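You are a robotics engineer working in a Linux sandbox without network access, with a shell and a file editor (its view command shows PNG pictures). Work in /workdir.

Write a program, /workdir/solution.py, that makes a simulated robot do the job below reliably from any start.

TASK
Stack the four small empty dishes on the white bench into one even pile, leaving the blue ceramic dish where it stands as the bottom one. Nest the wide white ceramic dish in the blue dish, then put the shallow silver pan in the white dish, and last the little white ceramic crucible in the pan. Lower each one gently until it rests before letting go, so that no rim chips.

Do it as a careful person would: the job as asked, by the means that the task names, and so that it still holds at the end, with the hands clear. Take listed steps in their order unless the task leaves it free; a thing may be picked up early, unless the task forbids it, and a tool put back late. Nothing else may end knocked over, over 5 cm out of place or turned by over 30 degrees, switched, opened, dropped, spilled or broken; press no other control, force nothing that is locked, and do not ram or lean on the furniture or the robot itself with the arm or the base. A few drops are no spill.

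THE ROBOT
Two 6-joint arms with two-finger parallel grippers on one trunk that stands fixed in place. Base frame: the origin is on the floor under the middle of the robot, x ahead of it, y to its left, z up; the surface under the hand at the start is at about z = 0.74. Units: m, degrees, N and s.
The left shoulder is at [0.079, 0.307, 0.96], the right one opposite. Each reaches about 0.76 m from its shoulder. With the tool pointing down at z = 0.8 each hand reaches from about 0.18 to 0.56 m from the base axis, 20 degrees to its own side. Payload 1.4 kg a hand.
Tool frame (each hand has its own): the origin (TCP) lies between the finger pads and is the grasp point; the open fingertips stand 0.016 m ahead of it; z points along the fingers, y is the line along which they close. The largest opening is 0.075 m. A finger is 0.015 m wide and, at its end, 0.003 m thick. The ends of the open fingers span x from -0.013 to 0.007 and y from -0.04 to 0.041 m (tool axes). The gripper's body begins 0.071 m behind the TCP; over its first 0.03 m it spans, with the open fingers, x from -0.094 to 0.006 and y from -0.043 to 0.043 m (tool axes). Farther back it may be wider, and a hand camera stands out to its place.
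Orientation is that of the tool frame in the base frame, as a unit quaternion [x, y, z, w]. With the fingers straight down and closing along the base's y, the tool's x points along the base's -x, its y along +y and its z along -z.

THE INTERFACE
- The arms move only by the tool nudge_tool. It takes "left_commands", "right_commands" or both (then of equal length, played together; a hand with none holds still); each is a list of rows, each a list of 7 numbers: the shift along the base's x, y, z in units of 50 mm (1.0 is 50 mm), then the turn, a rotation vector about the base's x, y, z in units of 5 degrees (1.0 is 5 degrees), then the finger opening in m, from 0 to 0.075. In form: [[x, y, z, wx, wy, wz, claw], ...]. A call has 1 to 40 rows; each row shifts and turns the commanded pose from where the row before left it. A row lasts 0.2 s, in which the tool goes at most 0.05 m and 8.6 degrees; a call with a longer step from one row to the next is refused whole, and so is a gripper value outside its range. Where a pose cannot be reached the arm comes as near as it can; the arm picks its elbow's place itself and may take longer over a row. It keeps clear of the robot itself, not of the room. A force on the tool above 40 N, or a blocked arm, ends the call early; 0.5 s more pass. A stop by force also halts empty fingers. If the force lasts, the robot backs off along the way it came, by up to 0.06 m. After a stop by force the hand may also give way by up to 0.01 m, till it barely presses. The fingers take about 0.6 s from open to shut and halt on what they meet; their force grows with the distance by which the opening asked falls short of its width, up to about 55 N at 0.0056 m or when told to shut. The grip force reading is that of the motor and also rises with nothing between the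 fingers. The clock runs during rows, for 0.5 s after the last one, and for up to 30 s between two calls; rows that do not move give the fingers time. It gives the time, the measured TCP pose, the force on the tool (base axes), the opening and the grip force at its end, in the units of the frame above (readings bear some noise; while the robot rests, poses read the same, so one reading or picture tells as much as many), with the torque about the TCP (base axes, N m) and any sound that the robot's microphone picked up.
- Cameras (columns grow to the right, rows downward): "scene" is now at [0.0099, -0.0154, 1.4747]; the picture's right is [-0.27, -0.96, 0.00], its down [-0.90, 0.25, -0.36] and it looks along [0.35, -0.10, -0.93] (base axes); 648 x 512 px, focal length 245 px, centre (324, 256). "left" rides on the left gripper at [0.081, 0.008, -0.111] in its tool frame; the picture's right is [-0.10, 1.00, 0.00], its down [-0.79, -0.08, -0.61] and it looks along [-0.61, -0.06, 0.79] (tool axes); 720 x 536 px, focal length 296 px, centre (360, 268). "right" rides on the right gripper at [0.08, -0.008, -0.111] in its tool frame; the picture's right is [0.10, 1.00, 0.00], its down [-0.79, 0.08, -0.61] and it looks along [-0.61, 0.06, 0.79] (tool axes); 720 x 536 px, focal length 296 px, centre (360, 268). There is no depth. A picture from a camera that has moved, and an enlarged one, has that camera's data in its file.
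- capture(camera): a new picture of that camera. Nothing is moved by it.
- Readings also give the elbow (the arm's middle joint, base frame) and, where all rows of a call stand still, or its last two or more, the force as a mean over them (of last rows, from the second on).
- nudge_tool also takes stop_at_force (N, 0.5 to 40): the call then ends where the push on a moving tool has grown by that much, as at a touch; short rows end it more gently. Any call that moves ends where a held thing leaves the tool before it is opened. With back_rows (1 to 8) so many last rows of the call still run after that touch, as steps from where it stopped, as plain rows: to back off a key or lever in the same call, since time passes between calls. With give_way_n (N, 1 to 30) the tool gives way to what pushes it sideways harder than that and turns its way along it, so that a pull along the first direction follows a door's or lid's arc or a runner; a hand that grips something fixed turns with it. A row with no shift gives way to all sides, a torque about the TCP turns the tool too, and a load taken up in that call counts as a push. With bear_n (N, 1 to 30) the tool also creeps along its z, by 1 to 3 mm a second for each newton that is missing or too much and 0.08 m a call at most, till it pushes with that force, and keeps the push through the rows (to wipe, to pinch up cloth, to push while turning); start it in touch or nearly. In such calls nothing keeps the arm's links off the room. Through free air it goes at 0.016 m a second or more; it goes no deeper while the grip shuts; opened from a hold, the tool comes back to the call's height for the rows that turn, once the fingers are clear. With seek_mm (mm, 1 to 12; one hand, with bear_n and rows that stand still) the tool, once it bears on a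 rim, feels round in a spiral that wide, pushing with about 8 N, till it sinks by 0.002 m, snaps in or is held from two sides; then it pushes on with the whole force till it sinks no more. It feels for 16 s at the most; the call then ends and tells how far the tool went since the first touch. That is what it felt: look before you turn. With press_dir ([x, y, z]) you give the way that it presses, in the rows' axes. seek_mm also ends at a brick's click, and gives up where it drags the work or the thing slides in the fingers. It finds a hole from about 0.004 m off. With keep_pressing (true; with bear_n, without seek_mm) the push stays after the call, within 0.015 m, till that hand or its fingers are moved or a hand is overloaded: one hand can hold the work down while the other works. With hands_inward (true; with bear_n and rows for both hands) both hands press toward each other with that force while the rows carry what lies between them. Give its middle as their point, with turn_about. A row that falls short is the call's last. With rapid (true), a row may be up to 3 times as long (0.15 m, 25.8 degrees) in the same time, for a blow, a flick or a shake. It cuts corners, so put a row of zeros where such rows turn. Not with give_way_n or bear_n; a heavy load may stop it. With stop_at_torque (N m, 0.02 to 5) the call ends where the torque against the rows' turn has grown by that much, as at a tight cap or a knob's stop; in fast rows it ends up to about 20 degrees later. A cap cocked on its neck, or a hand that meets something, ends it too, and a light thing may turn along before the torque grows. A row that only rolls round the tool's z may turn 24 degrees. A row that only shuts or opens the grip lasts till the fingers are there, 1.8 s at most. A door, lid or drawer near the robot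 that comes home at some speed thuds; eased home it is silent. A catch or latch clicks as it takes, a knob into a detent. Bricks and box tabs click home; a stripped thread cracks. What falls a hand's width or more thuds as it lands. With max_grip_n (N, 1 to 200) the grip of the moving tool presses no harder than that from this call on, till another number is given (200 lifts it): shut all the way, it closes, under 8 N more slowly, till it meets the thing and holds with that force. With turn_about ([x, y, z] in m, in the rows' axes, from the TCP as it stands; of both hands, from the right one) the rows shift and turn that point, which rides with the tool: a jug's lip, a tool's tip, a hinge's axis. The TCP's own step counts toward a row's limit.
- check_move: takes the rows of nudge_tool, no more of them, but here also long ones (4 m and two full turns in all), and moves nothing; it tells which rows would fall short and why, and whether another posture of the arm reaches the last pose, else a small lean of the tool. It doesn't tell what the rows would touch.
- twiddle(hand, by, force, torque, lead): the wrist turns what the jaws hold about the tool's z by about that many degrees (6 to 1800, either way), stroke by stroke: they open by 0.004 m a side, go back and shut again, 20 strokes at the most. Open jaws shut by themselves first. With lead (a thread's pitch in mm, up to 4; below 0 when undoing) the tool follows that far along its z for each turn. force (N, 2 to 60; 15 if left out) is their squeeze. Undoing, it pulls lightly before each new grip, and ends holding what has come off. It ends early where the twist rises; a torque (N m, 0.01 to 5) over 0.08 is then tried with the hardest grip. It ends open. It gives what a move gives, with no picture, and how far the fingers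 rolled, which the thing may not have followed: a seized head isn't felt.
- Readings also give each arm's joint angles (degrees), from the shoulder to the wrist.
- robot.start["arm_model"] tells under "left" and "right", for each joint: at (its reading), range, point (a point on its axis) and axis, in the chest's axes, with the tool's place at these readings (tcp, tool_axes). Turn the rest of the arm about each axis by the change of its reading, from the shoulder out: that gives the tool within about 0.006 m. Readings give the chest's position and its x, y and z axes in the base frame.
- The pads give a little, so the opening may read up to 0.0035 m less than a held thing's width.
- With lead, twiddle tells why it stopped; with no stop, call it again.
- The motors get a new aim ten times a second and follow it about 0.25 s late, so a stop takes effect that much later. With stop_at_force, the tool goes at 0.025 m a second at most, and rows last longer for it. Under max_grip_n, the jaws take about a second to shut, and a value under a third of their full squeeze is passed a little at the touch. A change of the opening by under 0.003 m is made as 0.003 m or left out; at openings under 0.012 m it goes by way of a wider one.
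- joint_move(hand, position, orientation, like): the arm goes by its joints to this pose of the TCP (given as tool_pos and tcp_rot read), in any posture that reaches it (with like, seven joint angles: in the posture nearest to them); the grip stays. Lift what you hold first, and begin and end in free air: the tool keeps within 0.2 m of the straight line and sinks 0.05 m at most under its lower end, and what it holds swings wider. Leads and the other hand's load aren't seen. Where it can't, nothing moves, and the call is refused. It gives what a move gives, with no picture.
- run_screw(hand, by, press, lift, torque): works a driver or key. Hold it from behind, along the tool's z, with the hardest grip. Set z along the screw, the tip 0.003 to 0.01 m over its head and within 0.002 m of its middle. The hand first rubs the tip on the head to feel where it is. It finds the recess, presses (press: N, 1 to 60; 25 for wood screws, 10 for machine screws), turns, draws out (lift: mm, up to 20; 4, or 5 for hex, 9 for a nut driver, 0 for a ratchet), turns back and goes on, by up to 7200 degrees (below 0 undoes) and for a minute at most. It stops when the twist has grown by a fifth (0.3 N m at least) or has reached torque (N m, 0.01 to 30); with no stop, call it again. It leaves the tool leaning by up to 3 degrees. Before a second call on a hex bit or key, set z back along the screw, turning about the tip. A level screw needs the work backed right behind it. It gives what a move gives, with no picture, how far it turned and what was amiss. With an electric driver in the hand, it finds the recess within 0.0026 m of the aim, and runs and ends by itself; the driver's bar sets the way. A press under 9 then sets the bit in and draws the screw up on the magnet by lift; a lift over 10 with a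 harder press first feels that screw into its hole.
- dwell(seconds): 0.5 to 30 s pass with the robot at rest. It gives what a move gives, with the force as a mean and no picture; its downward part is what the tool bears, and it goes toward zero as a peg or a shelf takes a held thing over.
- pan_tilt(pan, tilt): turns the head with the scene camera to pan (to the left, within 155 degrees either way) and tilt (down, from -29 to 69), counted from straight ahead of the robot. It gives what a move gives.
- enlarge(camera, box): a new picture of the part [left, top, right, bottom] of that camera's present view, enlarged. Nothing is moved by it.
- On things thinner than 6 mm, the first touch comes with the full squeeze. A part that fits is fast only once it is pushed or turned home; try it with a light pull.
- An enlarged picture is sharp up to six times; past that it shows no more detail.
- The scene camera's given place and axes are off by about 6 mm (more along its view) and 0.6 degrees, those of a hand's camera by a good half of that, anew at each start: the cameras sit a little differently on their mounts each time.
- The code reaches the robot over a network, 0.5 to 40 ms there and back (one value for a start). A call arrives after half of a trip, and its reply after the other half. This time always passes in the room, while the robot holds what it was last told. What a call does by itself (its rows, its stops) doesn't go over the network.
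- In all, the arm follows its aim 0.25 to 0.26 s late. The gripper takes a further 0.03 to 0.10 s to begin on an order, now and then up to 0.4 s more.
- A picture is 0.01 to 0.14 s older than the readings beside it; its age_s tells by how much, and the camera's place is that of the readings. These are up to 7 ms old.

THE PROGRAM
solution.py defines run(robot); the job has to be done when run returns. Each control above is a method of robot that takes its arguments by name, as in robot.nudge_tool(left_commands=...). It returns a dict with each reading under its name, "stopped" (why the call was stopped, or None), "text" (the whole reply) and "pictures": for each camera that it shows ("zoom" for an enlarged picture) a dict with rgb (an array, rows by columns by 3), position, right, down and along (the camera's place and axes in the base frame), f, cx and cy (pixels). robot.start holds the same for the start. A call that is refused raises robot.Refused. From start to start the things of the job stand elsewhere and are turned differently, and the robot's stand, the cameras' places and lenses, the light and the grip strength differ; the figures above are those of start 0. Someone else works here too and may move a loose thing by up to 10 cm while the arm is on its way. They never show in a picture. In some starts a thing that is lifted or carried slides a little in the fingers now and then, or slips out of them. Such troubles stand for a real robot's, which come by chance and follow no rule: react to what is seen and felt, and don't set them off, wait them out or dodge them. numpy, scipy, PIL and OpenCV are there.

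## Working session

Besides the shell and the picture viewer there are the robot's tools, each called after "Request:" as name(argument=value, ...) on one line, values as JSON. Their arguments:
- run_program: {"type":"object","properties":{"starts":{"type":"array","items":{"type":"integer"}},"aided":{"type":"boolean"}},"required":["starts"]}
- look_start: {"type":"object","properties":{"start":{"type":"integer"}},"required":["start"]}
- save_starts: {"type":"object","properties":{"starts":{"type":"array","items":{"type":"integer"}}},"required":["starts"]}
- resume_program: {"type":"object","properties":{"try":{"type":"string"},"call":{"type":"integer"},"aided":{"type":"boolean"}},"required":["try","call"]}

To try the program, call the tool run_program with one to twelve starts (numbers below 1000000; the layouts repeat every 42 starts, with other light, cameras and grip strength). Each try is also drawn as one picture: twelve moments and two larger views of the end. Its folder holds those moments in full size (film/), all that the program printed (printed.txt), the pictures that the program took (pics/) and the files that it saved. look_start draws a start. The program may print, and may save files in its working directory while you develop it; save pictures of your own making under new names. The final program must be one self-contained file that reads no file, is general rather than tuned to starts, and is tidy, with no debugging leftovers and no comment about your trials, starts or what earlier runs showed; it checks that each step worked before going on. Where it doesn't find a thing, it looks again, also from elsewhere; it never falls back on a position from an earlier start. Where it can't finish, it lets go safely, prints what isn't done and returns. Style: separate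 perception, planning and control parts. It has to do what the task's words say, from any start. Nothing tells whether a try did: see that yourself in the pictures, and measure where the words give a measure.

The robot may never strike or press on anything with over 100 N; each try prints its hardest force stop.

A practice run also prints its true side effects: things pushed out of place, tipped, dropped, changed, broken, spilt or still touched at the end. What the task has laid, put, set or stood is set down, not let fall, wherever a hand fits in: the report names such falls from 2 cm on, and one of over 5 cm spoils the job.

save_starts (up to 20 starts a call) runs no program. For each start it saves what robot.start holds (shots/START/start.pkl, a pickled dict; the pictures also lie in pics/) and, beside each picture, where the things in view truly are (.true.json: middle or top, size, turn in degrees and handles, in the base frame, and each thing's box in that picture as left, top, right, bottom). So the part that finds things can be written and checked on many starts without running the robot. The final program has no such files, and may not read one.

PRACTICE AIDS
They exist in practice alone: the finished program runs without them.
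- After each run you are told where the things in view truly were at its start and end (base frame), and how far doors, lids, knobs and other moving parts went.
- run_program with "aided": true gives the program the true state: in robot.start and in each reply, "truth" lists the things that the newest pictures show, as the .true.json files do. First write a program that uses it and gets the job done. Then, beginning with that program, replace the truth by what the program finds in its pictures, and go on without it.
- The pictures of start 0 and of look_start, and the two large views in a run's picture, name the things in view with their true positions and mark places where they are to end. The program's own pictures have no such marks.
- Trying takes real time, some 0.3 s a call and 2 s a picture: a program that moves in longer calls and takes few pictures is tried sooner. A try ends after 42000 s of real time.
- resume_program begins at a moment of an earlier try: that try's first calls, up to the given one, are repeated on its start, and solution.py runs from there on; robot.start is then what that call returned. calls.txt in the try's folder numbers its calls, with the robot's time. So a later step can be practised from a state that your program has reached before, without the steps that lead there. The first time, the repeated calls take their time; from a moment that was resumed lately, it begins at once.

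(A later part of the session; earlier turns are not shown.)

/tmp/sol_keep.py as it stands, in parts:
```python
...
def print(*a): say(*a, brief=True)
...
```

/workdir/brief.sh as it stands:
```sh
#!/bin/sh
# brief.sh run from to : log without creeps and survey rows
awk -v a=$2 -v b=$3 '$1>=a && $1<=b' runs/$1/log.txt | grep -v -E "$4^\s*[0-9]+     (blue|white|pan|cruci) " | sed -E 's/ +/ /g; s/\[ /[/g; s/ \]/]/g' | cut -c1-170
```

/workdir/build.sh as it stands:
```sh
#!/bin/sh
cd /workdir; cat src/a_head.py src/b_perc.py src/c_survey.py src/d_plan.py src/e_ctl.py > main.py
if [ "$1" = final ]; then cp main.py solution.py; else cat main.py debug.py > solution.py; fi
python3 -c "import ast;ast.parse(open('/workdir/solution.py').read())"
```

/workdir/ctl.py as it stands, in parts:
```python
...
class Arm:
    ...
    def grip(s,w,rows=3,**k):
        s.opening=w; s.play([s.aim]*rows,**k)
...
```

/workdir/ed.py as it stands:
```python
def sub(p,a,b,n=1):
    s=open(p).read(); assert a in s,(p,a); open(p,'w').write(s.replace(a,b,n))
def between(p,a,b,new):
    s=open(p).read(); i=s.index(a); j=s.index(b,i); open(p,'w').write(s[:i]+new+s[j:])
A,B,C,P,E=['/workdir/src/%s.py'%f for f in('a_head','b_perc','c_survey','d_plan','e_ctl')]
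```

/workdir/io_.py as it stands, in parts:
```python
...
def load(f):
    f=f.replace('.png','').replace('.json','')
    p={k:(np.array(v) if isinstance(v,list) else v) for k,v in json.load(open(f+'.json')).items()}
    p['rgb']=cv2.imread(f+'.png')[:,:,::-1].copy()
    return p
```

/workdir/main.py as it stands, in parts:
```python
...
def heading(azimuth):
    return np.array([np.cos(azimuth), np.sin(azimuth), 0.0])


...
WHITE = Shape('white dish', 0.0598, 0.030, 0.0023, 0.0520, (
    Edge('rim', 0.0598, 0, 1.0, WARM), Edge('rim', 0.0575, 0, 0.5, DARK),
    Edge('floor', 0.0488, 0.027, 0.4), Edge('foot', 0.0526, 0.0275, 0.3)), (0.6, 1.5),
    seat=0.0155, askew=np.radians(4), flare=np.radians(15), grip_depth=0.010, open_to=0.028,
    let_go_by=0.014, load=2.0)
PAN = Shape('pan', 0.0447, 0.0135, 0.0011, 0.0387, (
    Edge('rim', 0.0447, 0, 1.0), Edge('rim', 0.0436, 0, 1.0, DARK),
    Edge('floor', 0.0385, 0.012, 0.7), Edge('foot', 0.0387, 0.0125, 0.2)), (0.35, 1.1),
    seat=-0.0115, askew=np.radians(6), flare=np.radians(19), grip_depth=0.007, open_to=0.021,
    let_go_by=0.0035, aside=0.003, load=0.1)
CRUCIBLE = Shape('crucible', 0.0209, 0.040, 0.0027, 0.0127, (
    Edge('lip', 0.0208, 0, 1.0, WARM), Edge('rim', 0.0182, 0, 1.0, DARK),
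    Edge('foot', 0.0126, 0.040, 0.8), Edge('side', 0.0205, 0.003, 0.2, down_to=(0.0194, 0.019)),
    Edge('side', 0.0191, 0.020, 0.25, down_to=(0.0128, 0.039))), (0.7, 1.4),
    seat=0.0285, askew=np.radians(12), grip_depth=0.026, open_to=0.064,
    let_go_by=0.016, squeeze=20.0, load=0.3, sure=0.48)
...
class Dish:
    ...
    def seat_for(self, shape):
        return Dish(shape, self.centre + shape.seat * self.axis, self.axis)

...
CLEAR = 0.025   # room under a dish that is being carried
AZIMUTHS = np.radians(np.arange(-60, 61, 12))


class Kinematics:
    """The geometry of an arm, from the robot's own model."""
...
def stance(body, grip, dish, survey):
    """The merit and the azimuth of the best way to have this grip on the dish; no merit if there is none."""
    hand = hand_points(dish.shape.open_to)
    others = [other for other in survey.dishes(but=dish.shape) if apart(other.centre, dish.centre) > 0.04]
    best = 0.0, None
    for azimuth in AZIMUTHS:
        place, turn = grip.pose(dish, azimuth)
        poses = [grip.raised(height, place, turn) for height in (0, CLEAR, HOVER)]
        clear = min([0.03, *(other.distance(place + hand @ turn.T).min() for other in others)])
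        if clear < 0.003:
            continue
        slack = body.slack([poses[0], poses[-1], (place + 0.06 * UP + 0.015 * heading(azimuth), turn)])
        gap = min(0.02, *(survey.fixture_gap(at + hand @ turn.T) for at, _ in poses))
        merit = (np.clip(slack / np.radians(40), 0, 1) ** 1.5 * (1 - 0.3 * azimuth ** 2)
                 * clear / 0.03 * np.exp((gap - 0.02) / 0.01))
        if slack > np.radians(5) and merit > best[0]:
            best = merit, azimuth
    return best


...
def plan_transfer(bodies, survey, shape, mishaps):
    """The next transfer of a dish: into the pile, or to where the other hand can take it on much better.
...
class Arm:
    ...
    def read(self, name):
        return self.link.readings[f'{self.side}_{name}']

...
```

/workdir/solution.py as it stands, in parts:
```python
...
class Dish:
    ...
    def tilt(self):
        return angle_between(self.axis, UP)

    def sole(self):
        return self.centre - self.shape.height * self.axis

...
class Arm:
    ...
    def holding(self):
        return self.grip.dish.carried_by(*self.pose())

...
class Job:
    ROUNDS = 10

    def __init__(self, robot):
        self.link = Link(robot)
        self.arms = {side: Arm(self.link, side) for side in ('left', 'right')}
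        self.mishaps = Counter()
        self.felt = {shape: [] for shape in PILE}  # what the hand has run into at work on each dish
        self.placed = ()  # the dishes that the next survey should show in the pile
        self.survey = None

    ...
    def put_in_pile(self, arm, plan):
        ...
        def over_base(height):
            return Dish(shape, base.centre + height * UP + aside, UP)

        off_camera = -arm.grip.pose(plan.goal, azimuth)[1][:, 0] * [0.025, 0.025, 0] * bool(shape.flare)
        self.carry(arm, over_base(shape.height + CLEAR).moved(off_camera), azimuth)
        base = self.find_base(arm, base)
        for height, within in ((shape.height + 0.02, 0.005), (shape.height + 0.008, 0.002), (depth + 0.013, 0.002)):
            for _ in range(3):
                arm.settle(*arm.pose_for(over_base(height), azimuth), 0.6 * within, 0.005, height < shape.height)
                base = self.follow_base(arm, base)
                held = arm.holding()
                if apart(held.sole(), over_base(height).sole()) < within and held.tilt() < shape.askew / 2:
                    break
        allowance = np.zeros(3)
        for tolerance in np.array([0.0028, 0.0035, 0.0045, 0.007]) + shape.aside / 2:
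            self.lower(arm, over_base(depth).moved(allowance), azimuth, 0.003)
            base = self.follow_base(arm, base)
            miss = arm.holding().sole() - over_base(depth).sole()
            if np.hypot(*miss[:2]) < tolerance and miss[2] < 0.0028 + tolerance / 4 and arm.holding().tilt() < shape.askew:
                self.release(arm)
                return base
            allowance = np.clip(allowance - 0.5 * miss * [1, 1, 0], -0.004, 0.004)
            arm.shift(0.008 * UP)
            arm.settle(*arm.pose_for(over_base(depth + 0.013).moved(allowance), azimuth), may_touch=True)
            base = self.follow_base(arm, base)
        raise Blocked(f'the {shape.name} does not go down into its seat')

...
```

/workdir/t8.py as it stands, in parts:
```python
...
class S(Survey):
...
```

Request:
run_program(starts=[8,10,16,19,31,32], aided=true)

```text
start 8: the program ran to its end; ended at 244 s after 132 calls; force stops 0; side effects: none; picture: runs/026_start8/film.png
truly, at the start (base frame, m): etching dish middle [0.544, -0.044, 0.755], turned -9.0 degrees; rinsing dish middle [0.586, -0.269, 0.76], turned 87.0 degrees; weighing pan middle [0.489, -0.516, 0.748], turned -143.0 degrees; crucible middle [0.444, 0.117, 0.76], turned -107.0 degrees; lower grip lever middle [0.692, -0.281, 0.872], turned to 0.0 degrees (shut 0.0, open 55.0); sanding disc middle [0.735, 0.395, 0.965], turned to 0.0 degrees (shut 0.0, open 360.0); upper grip lever middle [0.692, -0.478, 0.922], turned to 0.0 degrees (shut 0.0, open 55.0); upper left grip jaw middle [0.738, -0.364, 0.995], slid to 0.0 (shut 0.0, open 0.003); upper right grip jaw middle [0.738, -0.395, 0.995], slid to 0.0 (shut 0.0, open 0.003)
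truly, at the end (base frame, m): etching dish middle [0.555, -0.188, 0.781], turned -21.0 degrees; rinsing dish middle [0.586, -0.269, 0.76], turned 87.0 degrees; weighing pan middle [0.489, -0.516, 0.748], turned -143.0 degrees; crucible middle [0.444, 0.117, 0.76], turned -107.0 degrees
truly, parts that move: lower grip lever turns from 0 (shut) to 55 (open) degrees: 0 at the start, 0 to 0 on the way, 0 at the end; sanding disc turns from 0 (shut) to 360 (open) degrees: 0 at the start, 0 to 0 on the way, 0 at the end; upper grip lever turns from 0 (shut) to 55 (open) degrees: 0 at the start, 0 to 0 on the way, 0 at the end; upper left grip jaw slides from 0 (shut) to 3 (open) mm: 0 at the start, 0 to 0 on the way, 0 at the end; upper right grip jaw slides from 0 (shut) to 3 (open) mm: 0 at the start, 0 to 0 on the way, 0 at the end; lower right grip jaw slides from 0 (shut) to 3 (open) mm: 0 at the start, 0 to 0 on the way, 0 at the end; lower left grip jaw slides from 0 (shut) to 3 (open) mm: 0 at the start, 0 to 0 on the way, 0 at the end; belt tension lever turns from 0 (shut) to 40 (open) degrees: -0 at the start, -0 to -0 on the way, -0 at the end
 26 DROP white dish 11 17 T[ 555. -188.  781.] foot 0.723 tilt 33 blue [ 586. -269.  780.]
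 27 Looking again: the right arm stopped: the held thing left.
 33 Looking again: the white dish does not show anywhere.
 44 Looking again: the white dish does not show anywhere.
 55 Looking again: the white dish does not show anywhere.
 66 Looking again: the white dish does not show anywhere.
 77 Looking again: the white dish does not show anywhere.
 88 Looking again: the white dish does not show anywhere.
 99 Looking again: the white dish does not show anywhere.
110 Looking again: the white dish does not show anywhere.
121 Looking again: the white dish does not show anywhere.
132 Not done, not in the pile: white dish, pan, crucible.
132 END off [-31  81  16] [ -97 -247  -25] [-142  386    0]

start 10: the program ran to its end; ended at 266 s after 143 calls; force stops 0; side effects: weighing pan was let fall 4 cm into its place; picture: runs/026_start10/film.png
truly, at the start (base frame, m): etching dish middle [0.495, -0.037, 0.755], turned 4.0 degrees; rinsing dish middle [0.521, -0.249, 0.76], turned -87.0 degrees; weighing pan middle [0.451, -0.429, 0.748], turned -66.0 degrees; crucible middle [0.465, 0.102, 0.76], turned -62.0 degrees; lower grip lever middle [0.642, -0.231, 0.872], turned to 0.0 degrees (shut 0.0, open 55.0); sanding disc middle [0.685, 0.445, 0.965], turned to 0.0 degrees (shut 0.0, open 360.0); upper grip lever middle [0.642, -0.428, 0.922], turned to 0.0 degrees (shut 0.0, open 55.0); upper left grip jaw middle [0.688, -0.314, 0.995], slid to 0.0 (shut 0.0, open 0.003); upper right grip jaw middle [0.688, -0.345, 0.995], slid to 0.0 (shut 0.0, open 0.003); lower left grip jaw middle [0.688, -0.314, 0.859], slid to 0.0 (shut 0.0, open 0.003); lower right grip jaw middle [0.688, -0.345, 0.859], slid to 0.0 (shut 0.0, open 0.003);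 belt sander power switch middle [0.72, 0.445, 0.799], turned to -0.0 degrees (shut 0.0, open 24.0)
truly, at the end (base frame, m): etching dish middle [0.523, -0.217, 0.796], turned 6.0 degrees; rinsing dish middle [0.521, -0.249, 0.76], turned -87.0 degrees; weighing pan middle [0.545, -0.339, 0.767], turned -83.0 degrees; crucible middle [0.465, 0.102, 0.76], turned -62.0 degrees
truly, parts that move: lower grip lever turns from 0 (shut) to 55 (open) degrees: 0 at the start, 0 to 0 on the way, 0 at the end; sanding disc turns from 0 (shut) to 360 (open) degrees: 0 at the start, 0 to 0 on the way, 0 at the end; upper grip lever turns from 0 (shut) to 55 (open) degrees: 0 at the start, 0 to 0 on the way, 0 at the end; upper left grip jaw slides from 0 (shut) to 3 (open) mm: 0 at the start, 0 to 0 on the way, 0 at the end; upper right grip jaw slides from 0 (shut) to 3 (open) mm: 0 at the start, 0 to 0 on the way, 0 at the end; lower left grip jaw slides from 0 (shut) to 3 (open) mm: 0 at the start, 0 to 0 on the way, 0 at the end; lower right grip jaw slides from 0 (shut) to 3 (open) mm: 0 at the start, 0 to 0 on the way, 0 at the end; belt sander power switch turns from 0 (shut) to 24 (open) degrees: -0 at the start, -0 to -0 on the way, -0 at the end
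 26 DROP white dish 17 18 T[ 523. -217.  796.] foot 0.781 tilt 0 blue [ 521. -249.  780.]
 27 Looking again: the right arm stopped: the held thing left.
 33 Looking again: the blue dish is not in sight.
 44 Looking again: the blue dish is not in sight.
 55 Looking again: the blue dish is not in sight.
 81 DROP pan 12 13 T[ 545. -339.  767.] foot 0.734 tilt 32 blue [ 521. -249.  780.]
 82 Looking again: the right arm stopped: the held thing left.
 88 Looking again: the pan does not show anywhere.
 99 Looking again: the pan does not show anywhere.
110 Looking again: the pan does not show anywhere.
121 Looking again: the pan does not show anywhere.
132 Looking again: the pan does not show anywhere.
143 Not done, not in the pile: pan, crucible.
143 END off [ 2 32 31] [ 24 -90  -6] [-56 351   0]

start 16: the program ran to its end; ended at 312 s after 205 calls; force stops 0; side effects: crucible a was dropped, not set down; picture: runs/026_start16/film.png
truly, at the start (base frame, m): etching dish middle [0.379, -0.098, 0.755], turned 10.0 degrees; rinsing dish middle [0.505, -0.267, 0.76], turned -70.0 degrees; weighing pan middle [0.441, -0.51, 0.748], turned 65.0 degrees; crucible middle [0.478, 0.044, 0.76], turned -114.0 degrees; lower grip lever middle [0.592, -0.281, 0.872], turned to 0.0 degrees (shut 0.0, open 55.0); upper grip lever middle [0.592, -0.478, 0.922], turned to 0.0 degrees (shut 0.0, open 55.0); upper left grip jaw middle [0.638, -0.364, 0.995], slid to 0.0 (shut 0.0, open 0.003); upper right grip jaw middle [0.638, -0.395, 0.995], slid to 0.0 (shut 0.0, open 0.003); lower left grip jaw middle [0.638, -0.364, 0.859], slid to 0.0 (shut 0.0, open 0.003); lower right grip jaw middle [0.638, -0.395, 0.859], slid to 0.0 (shut 0.0, open 0.003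)
truly, at the end (base frame, m): etching dish middle [0.505, -0.267, 0.78], turned 11.0 degrees; rinsing dish middle [0.505, -0.267, 0.76], turned -70.0 degrees; weighing pan middle [0.507, -0.267, 0.776], turned 81.0 degrees; crucible middle [0.458, -0.208, 0.762], turned -131.0 degrees; upper grip lever middle [0.592, -0.478, 0.922], turned to 0.0 degrees (shut 0.0, open 55.0); sanding disc middle [0.635, 0.395, 0.965], turned to 0.0 degrees (shut 0.0, open 360.0); upper right grip jaw middle [0.638, -0.395, 0.995], slid to 0.0 (shut 0.0, open 0.003); upper left grip jaw middle [0.638, -0.364, 0.995], slid to 0.0 (shut 0.0, open 0.003); lower grip lever middle [0.592, -0.281, 0.872], turned to 0.0 degrees (shut 0.0, open 55.0)
truly, parts that move: lower grip lever turns from 0 (shut) to 55 (open) degrees: 0 at the start, 0 to 0 on the way, 0 at the end; upper grip lever turns from 0 (shut) to 55 (open) degrees: 0 at the start, 0 to 0 on the way, 0 at the end; upper left grip jaw slides from 0 (shut) to 3 (open) mm: 0 at the start, 0 to 0 on the way, 0 at the end; upper right grip jaw slides from 0 (shut) to 3 (open) mm: 0 at the start, 0 to 0 on the way, 0 at the end; lower left grip jaw slides from 0 (shut) to 3 (open) mm: 0 at the start, 0 to 0 on the way, 0 at the end; lower right grip jaw slides from 0 (shut) to 3 (open) mm: 0 at the start, 0 to 0 on the way, 0 at the end; sanding disc turns from 0 (shut) to 360 (open) degrees: 0 at the start, 0 to 0 on the way, 0 at the end; test speed dial turns from 0 (shut) to 240 (open) degrees: 120 at the start, 120 to 120 on the way, 120 at the end
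 26 DROP white dish 7 15 T[ 415. -164.  755.] foot 0.74 tilt 0 blue [ 505. -267.  780.]
 27 Looking again: the right arm stopped: the held thing left.
 88 DROP pan 4 15 T[ 456. -453.  748.] foot 0.74 tilt 0 blue [ 505. -266.  780.]
 89 Looking again: the right arm stopped: the held thing left.
156 Looking again: the crucible is not where it was.
178 DROP crucible 28 33 T[ 458. -208.  762.] foot 0.737 tilt 11 blue [ 505. -267.  780.]
179 Looking again: the right arm stopped: the held thing left.
185 Looking again: no hand can take the crucible to the pile.
190 Looking again: no hand can take the crucible to the pile.
195 Looking again: no hand can take the crucible to the pile.
200 Looking again: no hand can take the crucible to the pile.
205 Not done, not in the pile: crucible.
205 END off [ 0  0 15] [2 0 3] [-47  59   2]

start 19: the program ran to its end; ended at 231 s after 133 calls; force stops 0; side effects: none; picture: runs/026_start19/film.png
truly, at the start (base frame, m): etching dish middle [0.548, 0.207, 0.755], turned -11.0 degrees; rinsing dish middle [0.53, 0.04, 0.76], turned 63.0 degrees; weighing pan middle [0.62, -0.235, 0.748], turned -58.0 degrees; crucible middle [0.533, 0.31, 0.76], turned 3.0 degrees
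truly, at the end (base frame, m): etching dish middle [0.531, 0.046, 0.787], turned -17.0 degrees; rinsing dish middle [0.529, 0.039, 0.76], turned 63.0 degrees; weighing pan middle [0.62, -0.235, 0.748], turned -58.0 degrees; crucible middle [0.533, 0.31, 0.76], turned 3.0 degrees
truly, parts that move: sanding disc turns from 0 (shut) to 360 (open) degrees: 0 at the start, 0 to 0 on the way, 0 at the end; belt sander power switch turns from 0 (shut) to 24 (open) degrees: -0 at the start, -0 to -0 on the way, -0 at the end; belt tension lever turns from 0 (shut) to 40 (open) degrees: -0 at the start, -0 to -0 on the way, -0 at the end; lower grip lever turns from 0 (shut) to 55 (open) degrees: 0 at the start, 0 to 0 on the way, 0 at the end; lower left grip jaw slides from 0 (shut) to 3 (open) mm: 0 at the start, 0 to 0 on the way, 0 at the end; upper grip lever turns from 0 (shut) to 55 (open) degrees: 0 at the start, 0 to 0 on the way, 0 at the end; upper right grip jaw slides from 0 (shut) to 3 (open) mm: 0 at the start, 0 to 0 on the way, 0 at the end; upper left grip jaw slides from 0 (shut) to 3 (open) mm: 0 at the start, 0 to 0 on the way, 0 at the end
 26 DROP white dish 8 10 T[531.  46. 787.] foot 0.743 tilt 30 blue [529.  39. 780.]
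 27 Looking again: the left arm stopped: the held thing left.
 34 Looking again: the blue dish is not in sight.
 45 Looking again: the blue dish is not in sight.
 56 Looking again: the blue dish is not in sight.
 67 Looking again: the blue dish is not in sight.
 78 Looking again: the blue dish is not in sight.
 89 Looking again: the blue dish is not in sight.
100 Looking again: the blue dish is not in sight.
111 Looking again: the blue dish is not in sight.
122 Looking again: the blue dish is not in sight.
133 Looking again: the blue dish is not in sight.
133 Not done, not in the pile: white dish, pan, crucible.
133 END off [ 2  7 22] [  91 -274  -25] [  4 271   0]

start 31: the program ran to its end; ended at 379 s after 228 calls; force stops 0; side effects: none; picture: runs/026_start31/film.png
truly, at the start (base frame, m): etching dish middle [0.585, -0.001, 0.755], turned 165.0 degrees; rinsing dish middle [0.535, -0.329, 0.76], turned 109.0 degrees; weighing pan middle [0.551, -0.605, 0.748], turned 145.0 degrees; crucible middle [0.459, -0.012, 0.76], turned -128.0 degrees; sanding disc middle [0.735, 0.395, 0.965], turned to 0.0 degrees (shut 0.0, open 360.0); lower grip lever middle [0.692, -0.281, 0.872], turned to 0.0 degrees (shut 0.0, open 55.0)
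truly, at the end (base frame, m): etching dish middle [0.535, -0.328, 0.78], turned 137.0 degrees; rinsing dish middle [0.535, -0.328, 0.76], turned 110.0 degrees; weighing pan middle [0.536, -0.327, 0.776], turned 171.0 degrees; crucible middle [0.5, -0.137, 0.757], turned 25.0 degrees
truly, parts that move: sanding disc turns from 0 (shut) to 360 (open) degrees: 0 at the start, 0 to 0 on the way, 0 at the end; lower grip lever turns from 0 (shut) to 55 (open) degrees: 0 at the start, 0 to 0 on the way, 0 at the end; lower left grip jaw slides from 0 (shut) to 3 (open) mm: 0 at the start, 0 to 0 on the way, 0 at the end; lower right grip jaw slides from 0 (shut) to 3 (open) mm: 0 at the start, 0 to 0 on the way, 0 at the end; upper left grip jaw slides from 0 (shut) to 3 (open) mm: 0 at the start, 0 to 0 on the way, 0 at the end; upper grip lever turns from 0 (shut) to 55 (open) degrees: 0 at the start, 0 to 0 on the way, 0 at the end; upper right grip jaw slides from 0 (shut) to 3 (open) mm: 0 at the start, 0 to 0 on the way, 0 at the end; belt tension lever turns from 0 (shut) to 40 (open) degrees: -0 at the start, -0 to -0 on the way, -0 at the end
 27 DROP white dish 18 26 T[ 543. -187.  755.] foot 0.74 tilt 0 blue [ 535. -329.  780.]
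 28 Looking again: the right arm stopped: the held thing left.
 99 DROP pan 14 18 T[ 551. -432.  748.] foot 0.74 tilt 0 blue [ 535. -329.  780.]
100 Looking again: the right arm stopped: the held thing left.
166 DROP crucible 15 32 T[ 500. -137.  757.] foot 0.725 tilt 75 blue [ 535. -328.  780.]
167 Looking again: the right arm stopped: the held thing left.
173 Looking again: the crucible does not show anywhere.
184 Looking again: the crucible does not show anywhere.
195 Looking again: the crucible does not show anywhere.
206 Looking again: the crucible does not show anywhere.
217 Looking again: the crucible does not show anywhere.
228 Not done, not in the pile: crucible.
228 END off [ 0  0 15] [1 1 3] [-35 191  -3]

start 32: the program ran to its end; ended at 389 s after 242 calls; force stops 0; side effects: none; picture: runs/026_start32/film.png
truly, at the start (base frame, m): etching dish middle [0.509, -0.046, 0.755], turned -26.0 degrees; rinsing dish middle [0.549, -0.225, 0.76], turned -117.0 degrees; weighing pan middle [0.503, -0.416, 0.748], turned 82.0 degrees; crucible middle [0.511, 0.112, 0.76], turned 165.0 degrees; upper grip lever middle [0.642, -0.378, 0.922], turned to 0.0 degrees (shut 0.0, open 55.0); upper right grip jaw middle [0.688, -0.295, 0.995], slid to 0.0 (shut 0.0, open 0.003); lower grip lever middle [0.642, -0.181, 0.872], turned to 0.0 degrees (shut 0.0, open 55.0); upper left grip jaw middle [0.688, -0.264, 0.995], slid to 0.0 (shut 0.0, open 0.003); sanding disc middle [0.685, 0.495, 0.965], turned to 0.0 degrees (shut 0.0, open 360.0); lower right grip jaw middle [0.688, -0.295, 0.859], slid to 0.0 (shut 0.0, open 0.003); lower left grip jaw middle [0.688, -0.264, 0.859], slid to 0.0 (shut 0.0, open 0.003); belt tension lever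 middle [0.742, 0.305, 0.944], turned to -0.0 degrees (shut 0.0, open 40.0)
truly, at the end (base frame, m): etching dish middle [0.548, -0.226, 0.78], turned -35.0 degrees; rinsing dish middle [0.548, -0.226, 0.76], turned -117.0 degrees; weighing pan middle [0.549, -0.225, 0.776], turned 95.0 degrees; crucible middle [0.55, -0.146, 0.761], turned -96.0 degrees; crosshead down button middle [0.562, -0.693, 0.998], slid to -0.0 (shut 0.0, open 0.004); crosshead up button middle [0.562, -0.693, 1.04], slid to -0.0 (shut 0.0, open 0.004); tensile test button middle [0.562, -0.693, 0.945], slid to -0.0 (shut 0.0, open 0.004)
truly, parts that move: upper grip lever turns from 0 (shut) to 55 (open) degrees: 0 at the start, 0 to 0 on the way, 0 at the end; upper right grip jaw slides from 0 (shut) to 3 (open) mm: 0 at the start, 0 to 0 on the way, 0 at the end; lower grip lever turns from 0 (shut) to 55 (open) degrees: 0 at the start, 0 to 0 on the way, 0 at the end; upper left grip jaw slides from 0 (shut) to 3 (open) mm: 0 at the start, 0 to 0 on the way, 0 at the end; sanding disc turns from 0 (shut) to 360 (open) degrees: 0 at the start, 0 to 0 on the way, 0 at the end; lower right grip jaw slides from 0 (shut) to 3 (open) mm: 0 at the start, 0 to 0 on the way, 0 at the end; lower left grip jaw slides from 0 (shut) to 3 (open) mm: 0 at the start, 0 to 0 on the way, 0 at the end; belt tension lever turns from 0 (shut) to 40 (open) degrees: -0 at the start, -0 to -0 on the way, -0 at the end
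 26 DROP white dish 4 14 T[507. -92. 755.] foot 0.74 tilt 0 blue [ 549. -225.  780.]
 27 Looking again: the right arm stopped: the held thing left.
 44 Looking again: the right arm stopped: stopped in row 7 (right hand): the held thing left the tool; the commanded pose is now the measured one.
 65 Looking again: the right arm stopped: stopped in row 5 (right hand): the held thing left the tool; the commanded pose is now the measured one.
 81 Looking again: the right arm stopped: stopped in row 7 (right hand): the held thing left the tool; the commanded pose is now the measured one.
127 Looking again: the pan is not where it was.
147 DROP pan 2 8 T[ 531. -349.  748.] foot 0.74 tilt 0 blue [ 549. -225.  780.]
148 Looking again: the right arm stopped: the held thing left.
230 DROP crucible 15 24 T[ 550. -146.  761.] foot 0.739 tilt 2 blue [ 548. -226.  780.]
231 Looking again: the right arm stopped: the held thing left.
237 Looking again: no hand can take the crucible to the pile.
242 Not done, not in the pile: crucible.
242 END off [ 0  0 15] [1 1 3] [ 2 80  1]
```

```bash
cd /workdir && ./brief.sh 026_start32 30 66 'follow|travel|' | cut -c1-140 | head -50
```

```text
 33 fit white 0.62 [545.3 -232.1 792.3] moved [-9.4 4.3 -3.2] tilt [0. 0.5] T[507. -92. 755.] foot 0.74 tilt 0
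 33 SURVEY pile 1
 33 PLAN white dish right 0.80 [0. -15.] [0. 0.] 
 35 fit white 0.63 [506. -108.2 761.7] moved [-3.8 -7.9 -8.3] tilt [2.9 1.4] T[507. -92. 755.] foot 0.74 tilt 0
 36 creep z 793.6 err [-5.5 -2.9 -3.4] [-0.1 1.8 0.1] F [2.6, 1.5, 1.0] w 0.0281
 37 creep z 796.0 err [-2.3 1. -1.] [0.1 1. 0.5] F [-1.5, -1.2, -1.5] w 0.0281
 38 fit white 0.60 [509.1 -103.5 766.1] moved [-1.1 2.7 1.] tilt [-0.2 0.2] T[507. -92. 755.] foot 0.74 tilt 0
 39 creep z 773.2 err [-0.7 0.2 0.] [0.5 0.5 0.2] F [-2.2, -0.8, 1.0] w 0.0281
 40 fit white 0.57 [509.8 -104.8 765.4] moved [0.9 -1.4 -0.5] tilt [0.1 -0.1] T[507. -92. 755.] foot 0.74 tilt 0
 41 creep z 770.6 err [-0.8 -1.8 0.2] [-0.3 0.1 -0.5] F [2.4, 1.6, 0.4] w 0.0119
 42 fingers (0.0, 7) 0.003 59.9
 43 STOP stopped in row 7 (right hand): the held thing left the tool; the commanded pose is now the measured one
 44 creep z 830.6 err [-4.2 0.7 -6.1] [0.1 1.1 0.3] F [2.8, 1.3, -2.2] w 0.0
 44 Looking again: the right arm stopped: stopped in row 7 (right hand): the held thing left the tool; the commanded pose is now the measure
 50 fit white 0.63 [543.7 -230.9 791.] moved [-8.3 3.5 -4.5] tilt [-0.1 0.5] T[508. -97. 755.] foot 0.74 tilt 0
 50 SURVEY pile 1
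 50 PLAN white dish right 0.64 [0. -15.] [0. 0.] 
 52 fit white 0.63 [507.6 -113.8 761.6] moved [-1.3 -9.4 -8.4] tilt [3. 1.5] T[508. -97. 755.] foot 0.74 tilt 0
 53 creep z 800.2 err [5.2 3.3 2.9] [0.4 -0.8 0.1] F [-4.7, -3.6, 2.3] w 0.0281
 54 creep z 792.6 err [-4. -2.6 -4.7] [-0.3 0.6 0.] F [-0.6, -0.2, 0.7] w 0.0281
 55 creep z 796.6 err [-1.6 -1.2 -0.7] [-0.1 0.5 -0.1] F [5.3, 5.8, -2.1] w 0.0281
 56 fit white 0.59 [511.6 -110.8 766.6] moved [0. 1. 1.2] tilt [-0.3 -0.1] T[508. -97. 755.] foot 0.74 tilt 0
 57 creep z 770.2 err [-1.7 -1.2 -3.3] [-0.3 0.5 -0.2] F [-6.6, -3.0, 2.1] w 0.0281
 58 creep z 771.8 err [0.6 -0. -1.7] [0. 0. -0.2] F [-0.6, -0.1, -2.7] w 0.0281
 59 fit white 0.56 [511.4 -109.8 765.6] moved [-0. 1.1 -0.6] tilt [-0. -0.] T[508. -97. 755.] foot 0.74 tilt 0
 60 creep z 773.4 err [1.5 0.9 2.9] [0. -0.6 0.3] F [-0.3, -0.5, -0.6] w 0.0119
 61 fingers (0.0, 7) 0.0023 59.9
 62 creep z 797.5 err [-0.2 -0.7 -1.2] [-0.3 0. -0.1] F [-0.5, -0.4, -3.5] w 0.0023
 63 fit white 0.58 [510.6 -110.2 789.4] moved [-0.6 0.4 0.] tilt [-0.2 0.2] T[508. -99. 779.] foot 0.763 tilt 0
 64 STOP stopped in row 5 (right hand): the held thing left the tool; the commanded pose is now the measured one
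 65 creep z 871.6 err [-1.4 1.6 -1.8] [1. 0.7 0.2] F [0.0, -1.7, -2.2] w 0.0
 65 Looking again: the right arm stopped: stopped in row 5 (right hand): the held thing left the tool; the commanded pose is now the measure
```

```bash
cd /workdir && ./brief.sh 026_start32 66 100 'follow|travel|creep|' | cut -c1-130 | grep -E "fingers|STOP|held|PLAN" | head; ./brief.sh 026_start32 15 27 'follow|travel|creep|' | cut -c1-130| grep -E "fingers|fit"; python3 - <<'EOF'
import glob,re,pickle
for f in sorted(glob.glob('/workdir/runs/02[2456]*/log.txt')):
    L=open(f).read().split('\n'); out=[]; name=None
    for i,l in enumerate(L):
        m=re.search(r'PLAN (\w+)',l)
        if m: name=m.group(1)
        m=re.search(r'fingers \(0.0, 7\) (\S+) (\S+)',l)
        if m and name=='white': out.append(f"{float(m.group(1))*1000:.1f}/{float(m.group(2)):.0f}")
        if 'STOP' in l and name=='white': out.append('SLIP')
    print(f.split('/')[-2][2:].replace('_start',':'),*out,end=' | ')
L=pickle.load(open('/workdir/runs/026_start32/log.pkl','rb'))
for e in L:
    if e['kind']=='call' and e['n'] in(43,64): print(); print(e['args'].keys(),[l for l in e['text'].split('\n') if l.startswith('right_') and 'joint' not in l or 'stop' in l])
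EOF
```

```text
 71 PLAN white dish right 0.51 [0. -15.] [0. 0.] 
 79 fingers (0.0, 7) 0.003 59.4
 80 STOP stopped in row 7 (right hand): the held thing left the tool; the commanded pose is now the measured one
 81 Looking again: the right arm stopped: stopped in row 7 (right hand): the held thing left the tool; the commanded pose is now t
 87 PLAN white dish right 0.41 [0. -15.] [0. 0.] 
 95 fingers (0.0, 7) 0.0023 59.6
 99 held [-2.9 -54.9 19.7] [0.5 -14.5] level [0.7 -3.1 0.] rel [-1.7 21.1 58.9] true [-3. 21. 59.]
 16 fit white 0.58 [512.9 -60.9 766.8] moved [0.1 0.2 1.2] tilt [0. 0.2] T[509. -46. 755.] foot 0.74 tilt 0
 18 fit white 0.57 [512.9 -59.7 766.6] moved [0. 1.1 -0.3] tilt [0. -0.1] T[509. -46. 755.] foot 0.74 tilt 0
 20 fingers (0.0, 7) 0.0043 59.5
 22 fit white 0.59 [512.6 -57. 791.6] moved [-1.3 2.1 -0.1] tilt [-0.4 -0.1] T[509. -45. 780.] foot 0.764 tilt 0
2:1 3.7/56 | 2:17 2.3/59 | 2:18 2.5/51 | 2:19 2.4/58 | 2:2 2.3/57 SLIP 2.9/57 | 2:20 3.9/50 | 2:26 4.2/54 | 2:29 2.4/57 | 2:33 2.5/53 | 2:34 3.9/50 | 2:35 3.8/58 | 2:36 2.6/59 | 4:22 2.5/58 | 4:23 4.8/54 | 4:24 4.4/58 | 4:30 3.8/59 | 4:31 4.7/50 | 4:32 4.6/60 | 4:37 2.7/55 | 4:38 4.6/57 | 4:39 4.4/53 | 4:41 2.5/56 | 5:0 3.2/55 | 5:3 4.2/55 | 5:44 2.8/57 | 5:45 4.2/55 SLIP 2.8/55 | 5:46 4.2/51 | 5:47 2.8/58 | 5:48 4.8/55 | 5:49 4.1/56 | 5:50 4.2/59 | 5:51 4.3/53 | 5:52 4.0/58 SLIP 3.4/57 | 5:53 3.0/57 | 6:10 3.9/57 | 6:16 2.9/52 3.4/52 | 6:19 2.4/58 | 6:31 4.3/50 4.3/50 | 6:32 4.3/60 3.0/60 SLIP 2.3/60 SLIP 3.0/59 SLIP 2.3/60 | 6:8 4.1/59 | 
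dict_keys(['right_commands']) ['right_tool_pos: [0.4576, -0.1078, 0.8032]', 'right_tcp_rot: [-0.701, 0.703, -0.091, 0.079]', 'right_ft_force: [-1.0, 0.3, 0.2]', 'right_ft_torque: [0.05, -0.02, 0.01]', 'right_width: 0.0', 'right_grip_force: 45.9', 'right_elbow: [0.2221, -0.192, 1.1581]', 'stopped in row 7 (right hand): the held thing left the tool; the commanded pose is now the measured one']

dict_keys(['right_commands']) ['right_tool_pos: [0.4488, -0.1571, 0.8395]', 'right_tcp_rot: [-0.703, 0.703, -0.088, 0.058]', 'right_ft_force: [0.3, -0.1, -0.3]', 'right_ft_torque: [0.0, 0.0, 0.0]', 'right_width: 0.0', 'right_grip_force: 45.7', 'right_elbow: [0.2041, -0.2209, 1.181]', 'stopped in row 5 (right hand): the held thing left the tool; the commanded pose is now the measured one']
```

```bash
cd /workdir && python3 - <<'EOF'
import glob,re,numpy as np
np.set_printoptions(precision=1,suppress=True)
def vec(s): return np.array([float(x) for x in s.split()])
big=0;tot=0
for f in sorted(glob.glob('/workdir/runs/0[12]*/log.txt')):
    if int(f.split('/')[-2][:3])<17: continue
    L=open(f).read().split('\n'); name=None; held=False; first=True
    for i,l in enumerate(L):
        m=re.search(r'PLAN (\w+)',l)
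        if m: name=m.group(1); held=False
        if 'fingers (0.0, 7)' in l: held=True; tot+=1; k=0
        if 'RELEASE' in l or 'Looking' in l: held=False
        m=re.search(r'^ *(\d+) +fit (\w+) +(\S+) \[.*?\] moved \[(.*?)\] tilt \[(.*?)\]',l)
        if held and m and m.group(2)[:3]==name[:3] and not (name=='white' and False):
            k+=1; mv=vec(m.group(4))
            if np.linalg.norm(mv)>3.5 and float(m.group(3))>.42: print(f.split('/')[-2],m.group(1),name,'look',k,m.group(3),mv,vec(m.group(5)))
print(tot)
EOF
```

```text
018_start3 25 white look 1 0.49 [ -2.    2.1 -13.8] [8.1 9.1]
018_start3 86 pan look 1 0.56 [-1.5 -4.1  2.9] [ 0.3 -0. ]
018_start3 161 pan look 1 0.55 [-2.3 -1.   2.7] [0.6 0.9]
018_start3 207 crucible look 1 0.65 [-2.8  1.7  2.1] [-0.4  1.1]
018_start3 260 crucible look 7 0.71 [17.6  2.2 -1.3] [-1.9 -0.5]
018_start3 263 crucible look 8 0.76 [-14.9  -1.7   1. ] [-1.4 -0.7]
018_start3 280 crucible look 11 0.68 [20.4  0.5 -1.6] [-1.3 -0.2]
018_start3 291 crucible look 13 0.72 [-23.4  -0.4   3.1] [ 0.4 -0.2]
018_start3 335 crucible look 3 0.58 [ 5.3 -2.9 -1. ] [ 0.3 -0.6]
018_start3 339 crucible look 4 0.62 [-2.9  2.6  0.6] [1.2 1.3]
018_start3 346 crucible look 6 0.55 [-3.3  6.1  1.6] [1.6 1.7]
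018_start3 349 crucible look 7 0.52 [-3.5  4.3  1.3] [-0.3  0.8]
018_start3 352 crucible look 8 0.49 [-10.9  -1.2   1.2] [-2.7 -2.2]
018_start3 356 crucible look 9 0.55 [14.4 -4.5 -1.8] [-2.6  3.1]
018_start3 360 crucible look 10 0.53 [-10.6  15.2   2.3] [-0.4  1. ]
018_start3 362 crucible look 11 0.53 [ 11.4 -10.7  -1.5] [-3.4  1.7]
018_start3 366 crucible look 12 0.55 [-9.3  5.8  1.4] [-1.9 -0.7]
018_start3 369 crucible look 13 0.50 [-12.4  10.6   1.7] [-1.1  1.2]
018_start3 381 crucible look 16 0.53 [-13.3   4.3   2.3] [-1.2  1.6]
018_start3 418 crucible look 2 0.77 [-0.2 -0.7 -4.6] [-5.2 -2.3]
018_start4 58 pan look 1 0.58 [-1.8  8.9 -1. ] [-0.9 -1. ]
018_start7 22 white look 1 0.54 [ 2.  -4.1  0.6] [-0.6 -0.7]
018_start7 98 pan look 1 0.56 [-3.5 -1.3  2.4] [0.8 1. ]
018_start8 57 pan look 1 0.51 [-3.1 -0.8  1.6] [ 1.4 -1.9]
018_start8 109 crucible look 5 0.66 [-4.   1.2  1.7] [1.4 1.2]
018_start8 113 crucible look 6 0.70 [ 4.  -0.8 -0.8] [-0.8 -0.3]
018_start8 120 crucible look 7 0.68 [-4.2  0.9  0.7] [ 0.4 -0.2]
019_start10 58 pan look 1 0.49 [-3.6 -2.6  3.3] [ 0.4 -1.6]
019_start10 60 pan look 2 0.64 [ 2.5 -1.2 -2.9] [-1.4  1. ]
019_start12 58 pan look 1 0.49 [-1.4 -5.3  0.8] [ 0.2 -3. ]
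019_start27 63 pan look 1 0.58 [ -2.9 -11.6   4. ] [-0.5  4.4]
019_start3 66 pan look 1 0.56 [-4.8 -4.4  2.4] [1.  0.3]
019_start40 64 pan look 2 0.47 [-2.2  1.9  2.6] [ 1.8 -5.5]
019_start40 72 pan look 5 0.50 [-4.2  0.9  5.3] [1.2 2.9]
019_start9 73 pan look 1 0.55 [-2.7 -2.9  2.3] [1.9 0.8]
020_start10 59 pan look 1 0.56 [-2.2 -1.1  2.7] [ 0.8 -1.8]
020_start10 61 pan look 2 0.63 [ 2.5 -1.3 -3. ] [-1.5  1.1]
020_start10 67 pan look 4 0.62 [-2.3  1.1  2.8] [ 0.9 -1. ]
020_start10 69 pan look 5 0.63 [-2.3  1.1  2.8] [ 0.8 -1. ]
020_start12 57 pan look 1 0.48 [-2.6 -2.   3.4] [ 1.7 -2.3]
020_start12 148 crucible look 2 0.67 [-4.1 -0.1  3.1] [-1.7  0.1]
020_start12 154 crucible look 4 0.60 [ 3.   0.3 -3.2] [1.2 0.1]
020_start12 156 crucible look 5 0.58 [ 2.9  0.3 -3.1] [1.3 0.1]
020_start12 162 crucible look 6 0.58 [ 2.8  0.2 -3.1] [ 1.2 -0.1]
020_start12 166 crucible look 7 0.60 [ 2.8  0.2 -3.1] [1.8 0. ]
020_start12 172 crucible look 8 0.59 [ 2.8  0.2 -3. ] [ 1.5 -0.1]
020_start12 175 crucible look 9 0.58 [ 2.8  0.3 -3.1] [1.4 0.1]
020_start12 181 crucible look 10 0.58 [ 2.8  0.2 -3. ] [ 1.3 -0.2]
020_start13 59 pan look 1 0.54 [-2.5 -4.7  4.3] [ 0.1 -2. ]
020_start13 61 pan look 2 0.55 [ 3.2 -1.4 -3.2] [-1.2  1.1]
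020_start14 22 white look 1 0.50 [ 1.4 -2.2 -6. ] [ 1.  -1.9]
020_start14 65 pan look 1 0.56 [-1.6 -3.2  2.3] [2.  0.4]
020_start16 23 white look 1 0.49 [-2.9  2.4  0.3] [0.3 0.1]
020_start16 58 pan look 1 0.53 [-3.4  0.7  4.5] [ 0.3 -0.2]
020_start16 60 pan look 2 0.55 [ 2.3 -1.  -2.5] [-0.7  1.2]
020_start16 127 crucible look 7 0.55 [-8.3  0.   3.9] [-2.3 -0. ]
020_start17 85 pan look 1 0.58 [-5.1 -4.8  3.4] [-0.3 -0.2]
020_start25 25 white look 1 0.55 [3.1 3.4 1.3] [-0.8  1. ]
020_start25 111 pan look 1 0.51 [-2.8  5.2  4. ] [ 0.5 -0.3]
020_start25 113 pan look 2 0.62 [ 2.8 -0.6 -3.1] [-2.   0.7]
020_start40 62 pan look 1 0.50 [-3.6  0.5 -0.7] [ 0.7 -0.1]
022_start1 23 white look 1 0.55 [-1.8  3.5  0.2] [-0.6  0.3]
022_start1 67 pan look 1 0.58 [ -1.  -11.6   2.1] [-0.7  1.1]
022_start17 71 pan look 1 0.64 [-5.   6.   1.3] [-1.3  0.7]
022_start17 126 crucible look 1 0.50 [ 4.1 -0.1  0. ] [1. 1.]
022_start19 65 pan look 1 0.63 [ -2.7 -10.5   2.7] [0.3 0.4]
022_start19 139 crucible look 6 0.67 [-5.5  0.9  3.6] [-0.7 -1. ]
022_start19 150 crucible look 8 0.70 [-3.6  0.8  2.2] [ 0.3 -1.3]
022_start2 211 crucible look 1 0.56 [-0.7 -3.9  0.3] [-0.5 -1.4]
022_start20 67 pan look 1 0.52 [-2.8  4.5  3.3] [ 0.2 -1.1]
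022_start20 69 pan look 2 0.61 [ 2.3 -1.2 -2.8] [-1.4  1.1]
022_start20 161 crucible look 13 0.59 [-3.1 -1.1  1.4] [ 1.4 -0.5]
022_start26 67 pan look 1 0.60 [  1.5 -13.1   0.7] [ 0.1 -0. ]
022_start29 64 pan look 1 0.63 [ 6.7 10.2  1.9] [-2.2 -0.6]
022_start33 78 pan look 1 0.55 [-4.2 -1.9  2.3] [0.  0.4]
022_start34 62 pan look 1 0.54 [-0.5  3.   3.5] [-0.1  0.8]
022_start34 64 pan look 2 0.52 [-0.9  3.9 -3.3] [ 0.6 -0.9]
022_start36 66 pan look 1 0.55 [-3.8  1.6  2.2] [1.3 1.1]
023_start20 23 white look 1 0.47 [ 0.6 10.   3.2] [-2.4  2.5]
023_start28 72 pan look 1 0.59 [-5.  -0.2  0.2] [-0.6 -0.1]
023_start33 23 white look 1 0.49 [-1.2 -3.5  0.4] [-0.8 -0.1]
023_start33 84 pan look 1 0.54 [-5.6 -1.7  2.6] [-0.2  0.6]
024_start22 24 white look 2 0.55 [ 0.8 -1.1 -5.1] [ 0.6 -0.8]
024_start22 61 pan look 1 0.51 [-6.5  1.6  2.8] [ 0.4 -0.5]
024_start22 152 crucible look 4 0.67 [-2.9 -0.3  2.9] [-1.5 -0.2]
024_start23 67 pan look 1 0.51 [-5.6 -2.7  3.1] [ 0.4 -1.6]
024_start24 63 pan look 1 0.53 [-5.7 -4.1  4.4] [ 0.3 -2.5]
024_start24 117 crucible look 1 0.61 [-0.2 -0.8 -8.5] [-2.2  0.2]
024_start30 73 pan look 1 0.50 [-3.2 -5.   4.1] [-0.3 -2.1]
024_start30 75 pan look 2 0.58 [ 3.4 -1.5 -3.3] [-1.4  1.5]
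024_start31 63 pan look 1 0.52 [-4.1  1.8  1. ] [ 0.3 -0.8]
024_start31 79 pan look 6 0.60 [ 2.2 -1.1 -2.6] [-1.2  0.8]
024_start32 22 white look 1 0.59 [-0.6  3.6  0.3] [-0.8 -0.2]
024_start32 57 pan look 1 0.52 [-4.3 -2.2  2.5] [-0.  -1.6]
024_start32 59 pan look 2 0.62 [ 2.6 -0.6 -2.8] [-0.8  1.2]
024_start37 22 white look 1 0.55 [-1.8  4.4  1.1] [-1.   0.5]
024_start37 62 pan look 1 0.58 [-4.9 -3.4  2.2] [1.3 0.2]
024_start37 159 crucible look 1 0.53 [0.7 4.9 1. ] [1.4 1.6]
024_start38 63 pan look 1 0.57 [-2.9  1.1  2.5] [0.4 0.2]
024_start39 62 pan look 1 0.52 [-1.1  2.1  3.6] [ 1.1 -0.8]
024_start39 176 crucible look 6 0.61 [-3.1  0.   2.9] [-1.9 -0.2]
024_start41 59 pan look 1 0.56 [-3.3  1.8  1.7] [ 1.  -0.6]
024_start41 163 crucible look 6 0.68 [-3.  -0.2  2.8] [-1.8 -0.2]
025_start0 58 pan look 1 0.60 [-5.8  8.6 -1.5] [-1.7  0.1]
025_start0 78 pan look 1 0.57 [-2.1  3.8  1.4] [-0.9  1.4]
025_start0 163 crucible look 1 0.56 [-0.6  3.5  1. ] [1.6 3.5]
025_start3 68 pan look 1 0.57 [-0.5 -6.9  2.6] [-0.7  0.4]
025_start44 22 white look 1 0.55 [1.1 3.6 0.6] [-1.   0.9]
025_start44 65 pan look 1 0.56 [-2.4  1.8  2.2] [2.1 1.3]
025_start44 122 crucible look 1 0.61 [-0.3 -3.5  0.5] [0.3 0.4]
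025_start45 51 white look 2 0.45 [ 1.2 -0.6 -3.6] [-1.7 10.9]
025_start45 98 pan look 1 0.56 [-3.8 -7.8  3.9] [-0.8  0.8]
025_start45 164 crucible look 1 0.55 [-0.5  2.3 -3. ] [0.1 2.9]
025_start46 70 pan look 1 0.58 [-2.5  9.1  0.4] [-0.5 -0.4]
025_start47 70 pan look 1 0.53 [-7.2  1.8  3.1] [0.4 1.6]
025_start48 160 crucible look 1 0.55 [-2.6  6.7  2.5] [0.4 2.2]
025_start48 175 crucible look 6 0.61 [-3.7  0.1  1.4] [ 1.2 -0.7]
025_start49 66 pan look 1 0.56 [-1.2  6.1  3.6] [-0.2 -0.2]
025_start50 71 pan look 6 0.49 [-4.9  1.4  7.2] [0.3 2.5]
025_start51 68 pan look 1 0.51 [-3.6 -0.9  2.1] [1.1 0.7]
025_start52 78 pan look 1 0.53 [-4.9 -0.5  3.4] [-0.5 -1.1]
025_start52 80 pan look 2 0.58 [ 2.3 -1.1 -2.6] [-1.3  1.3]
025_start53 22 white look 1 0.53 [-3.2 -3.7  0.5] [-0.6 -0.1]
025_start53 81 pan look 1 0.56 [-2.3  4.8  0.8] [-1.4  0.3]
026_start10 77 pan look 1 0.57 [-3.   0.5  3.6] [-0.1 -1.6]
026_start16 22 white look 1 0.49 [-0.9  3.7  1. ] [-0.3  0.5]
026_start16 84 pan look 1 0.51 [-5.3  4.4  3. ] [ 0.1 -0.2]
026_start16 106 pan look 1 0.50 [-5.2 -1.3  2.6] [-0.2 -1.5]
026_start31 119 pan look 1 0.44 [-2.6 -0.9  3.3] [-0.4 -1.5]
026_start32 143 pan look 1 0.51 [-1.6 -4.3  4.2] [-0.2 -2.3]
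026_start32 166 pan look 1 0.53 [-2.   1.9  3.5] [-0.3 -0.9]
026_start32 168 pan look 2 0.66 [ 2.8 -0.3 -3.9] [-2.   1.1]
221
```

```bash
cd /workdir && cat > /tmp/e.py <<'EOF'
from ed import *
sub(P,"AZIMUTHS = np.radians(np.arange(-60, 61, 12))\n","AZIMUTHS = np.radians(np.arange(-108, 109, 12))\n")
sub(P,"""        merit = (np.clip(slack / np.radians(40), 0, 1) ** 1.5 * (1 - 0.3 * azimuth ** 2)
                 * clear / 0.03 * np.exp((gap - 0.02) / 0.01))
""","""        ahead = 1 - 0.3 * azimuth ** 2 if abs(azimuth) < np.radians(61) else 0.2
        merit = np.clip(slack / np.radians(40), 0, 1) ** 1.5 * ahead * clear / 0.03 * np.exp((gap - 0.02) / 0.01)
""")
EOF
PYTHONPATH=/workdir python3 /tmp/e.py; ./build.sh; cat > t27.py <<'EOF'
import sys; sys.argv=['x','0','0']
exec(open('t8.py').read())
d=pickle.load(open('shots/3/start.pkl','rb')); B={h:Kinematics(d['arm_model'][h],np.array(d['chest position'])) for h in('left','right')}
for pile in([.548,-.226],[.45,-.3],[.53,.04],[.59,-.1]):
  line=''
  for a in range(0,360,45):
    T={'rinsing dish':pile,'etching dish':pile,'weighing pan':pile,'crucible':np.r_[pile,0]+.082*heading(np.radians(a))}
    s=S(T,np.array([.735,.395,.953]))
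    for sh in (WHITE,PAN): s.pile.append(s.pile[-1].seat_for(sh)); del s.loose[sh]
    try: p=plan_transfer(B,s,CRUCIBLE,Counter()); line+=f"{a}: {p.side[0]} {p.merit:.2f} {np.degrees(np.arcsin(p.grip.dish.axis[:2])).sum():+3.0f} {np.degrees(p.take_from):+3.0f}{np.degrees(p.put_from):+4.0f}{'R' if p.base is None else ''} | "
    except Trouble: line+=f'{a}: none | '
  print(line)
EOF
OMP_NUM_THREADS=1 python3 t27.py & (OMP_NUM_THREADS=1 python3 t8.py 0 42 > /tmp/c.txt); wait; cat /tmp/a.txt /tmp/b.txt | sed -E 's/ +[0-9]+s$//' > /tmp/ab.txt; sed -E 's/ +[0-9]+s$//' /tmp/c.txt | diff /tmp/ab.txt - | cut -c1-170
```

```text
0: none | 45: none | 90: r 0.02 -18 +72  +0 | 135: r 0.05 -38 -48  +0 | 180: r 0.06 -38  +0  +0 | 225: r 0.05 -38 +48  +0 | 270: r 0.02 -18 -72  +0 | 315: none | 
0: r 0.28 -18  +0  +0 | 45: r 0.23 -18 +36  +0 | 90: r 0.06 -18 +84  +0 | 135: r 0.05 -38 -48 -24 | 180: r 0.02 -38  +0 -24 | 225: r 0.05 -38 +48 -24 | 270: r 0.06 -18 -84  +0 | 315: r 0.23 -18 -36  +0 | 
0: none | 45: none | 90: l 0.01 -38 -84  +0 | 135: l 0.05 -38 -48  +0 | 180: l 0.07 -38  +0  +0 | 225: r 0.05 -38 +48  +0 | 270: r 0.01 -38 +84  +0 | 315: none | 
0: none | 45: none | 90: none | 135: l 0.05 -38 -48  +0R | 180: r 0.07 -38  +0  +0 | 225: r 0.05 -38 +48  +0 | 270: r 0.00 -38 +84  +0 | 315: none | 
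```

```bash
cd /workdir && cat > /tmp/e.py <<'EOF'
from ed import *
sub(E,"    ROUNDS = 10\n","    ROUNDS = 14\n")
sub(E,"""            miss = arm.holding().sole() - over_base(depth).sole()
            if np.hypot(*miss[:2]) < tolerance and miss[2] < 0.0028 + tolerance / 4 and arm.holding().tilt() < shape.askew:
""","""            held = arm.holding()
            miss = held.sole() - over_base(depth).sole()
            if np.hypot(*miss[:2]) < tolerance and miss[2] < 0.0028 + tolerance / 4 and held.tilt() < shape.askew:
""")
EOF
PYTHONPATH=/workdir python3 /tmp/e.py; ./build.sh final; awk 'length>120{print FILENAME": "FNR": "length}' solution.py; python3 -m pyflakes solution.py 2>&1 | head; python3 - <<'EOF'
import re
s=open('/workdir/solution.py').read()
for n in set(re.findall(r'def (\w+)',s))|set(re.findall(r'^\s*([A-Z_]{3,}) =',s,re.M)):
    if len(re.findall(r'\b'+n+r'\b',s))<2: print('unused',n)
EOF
```

```text
python3.13: No module named pyflakes
```

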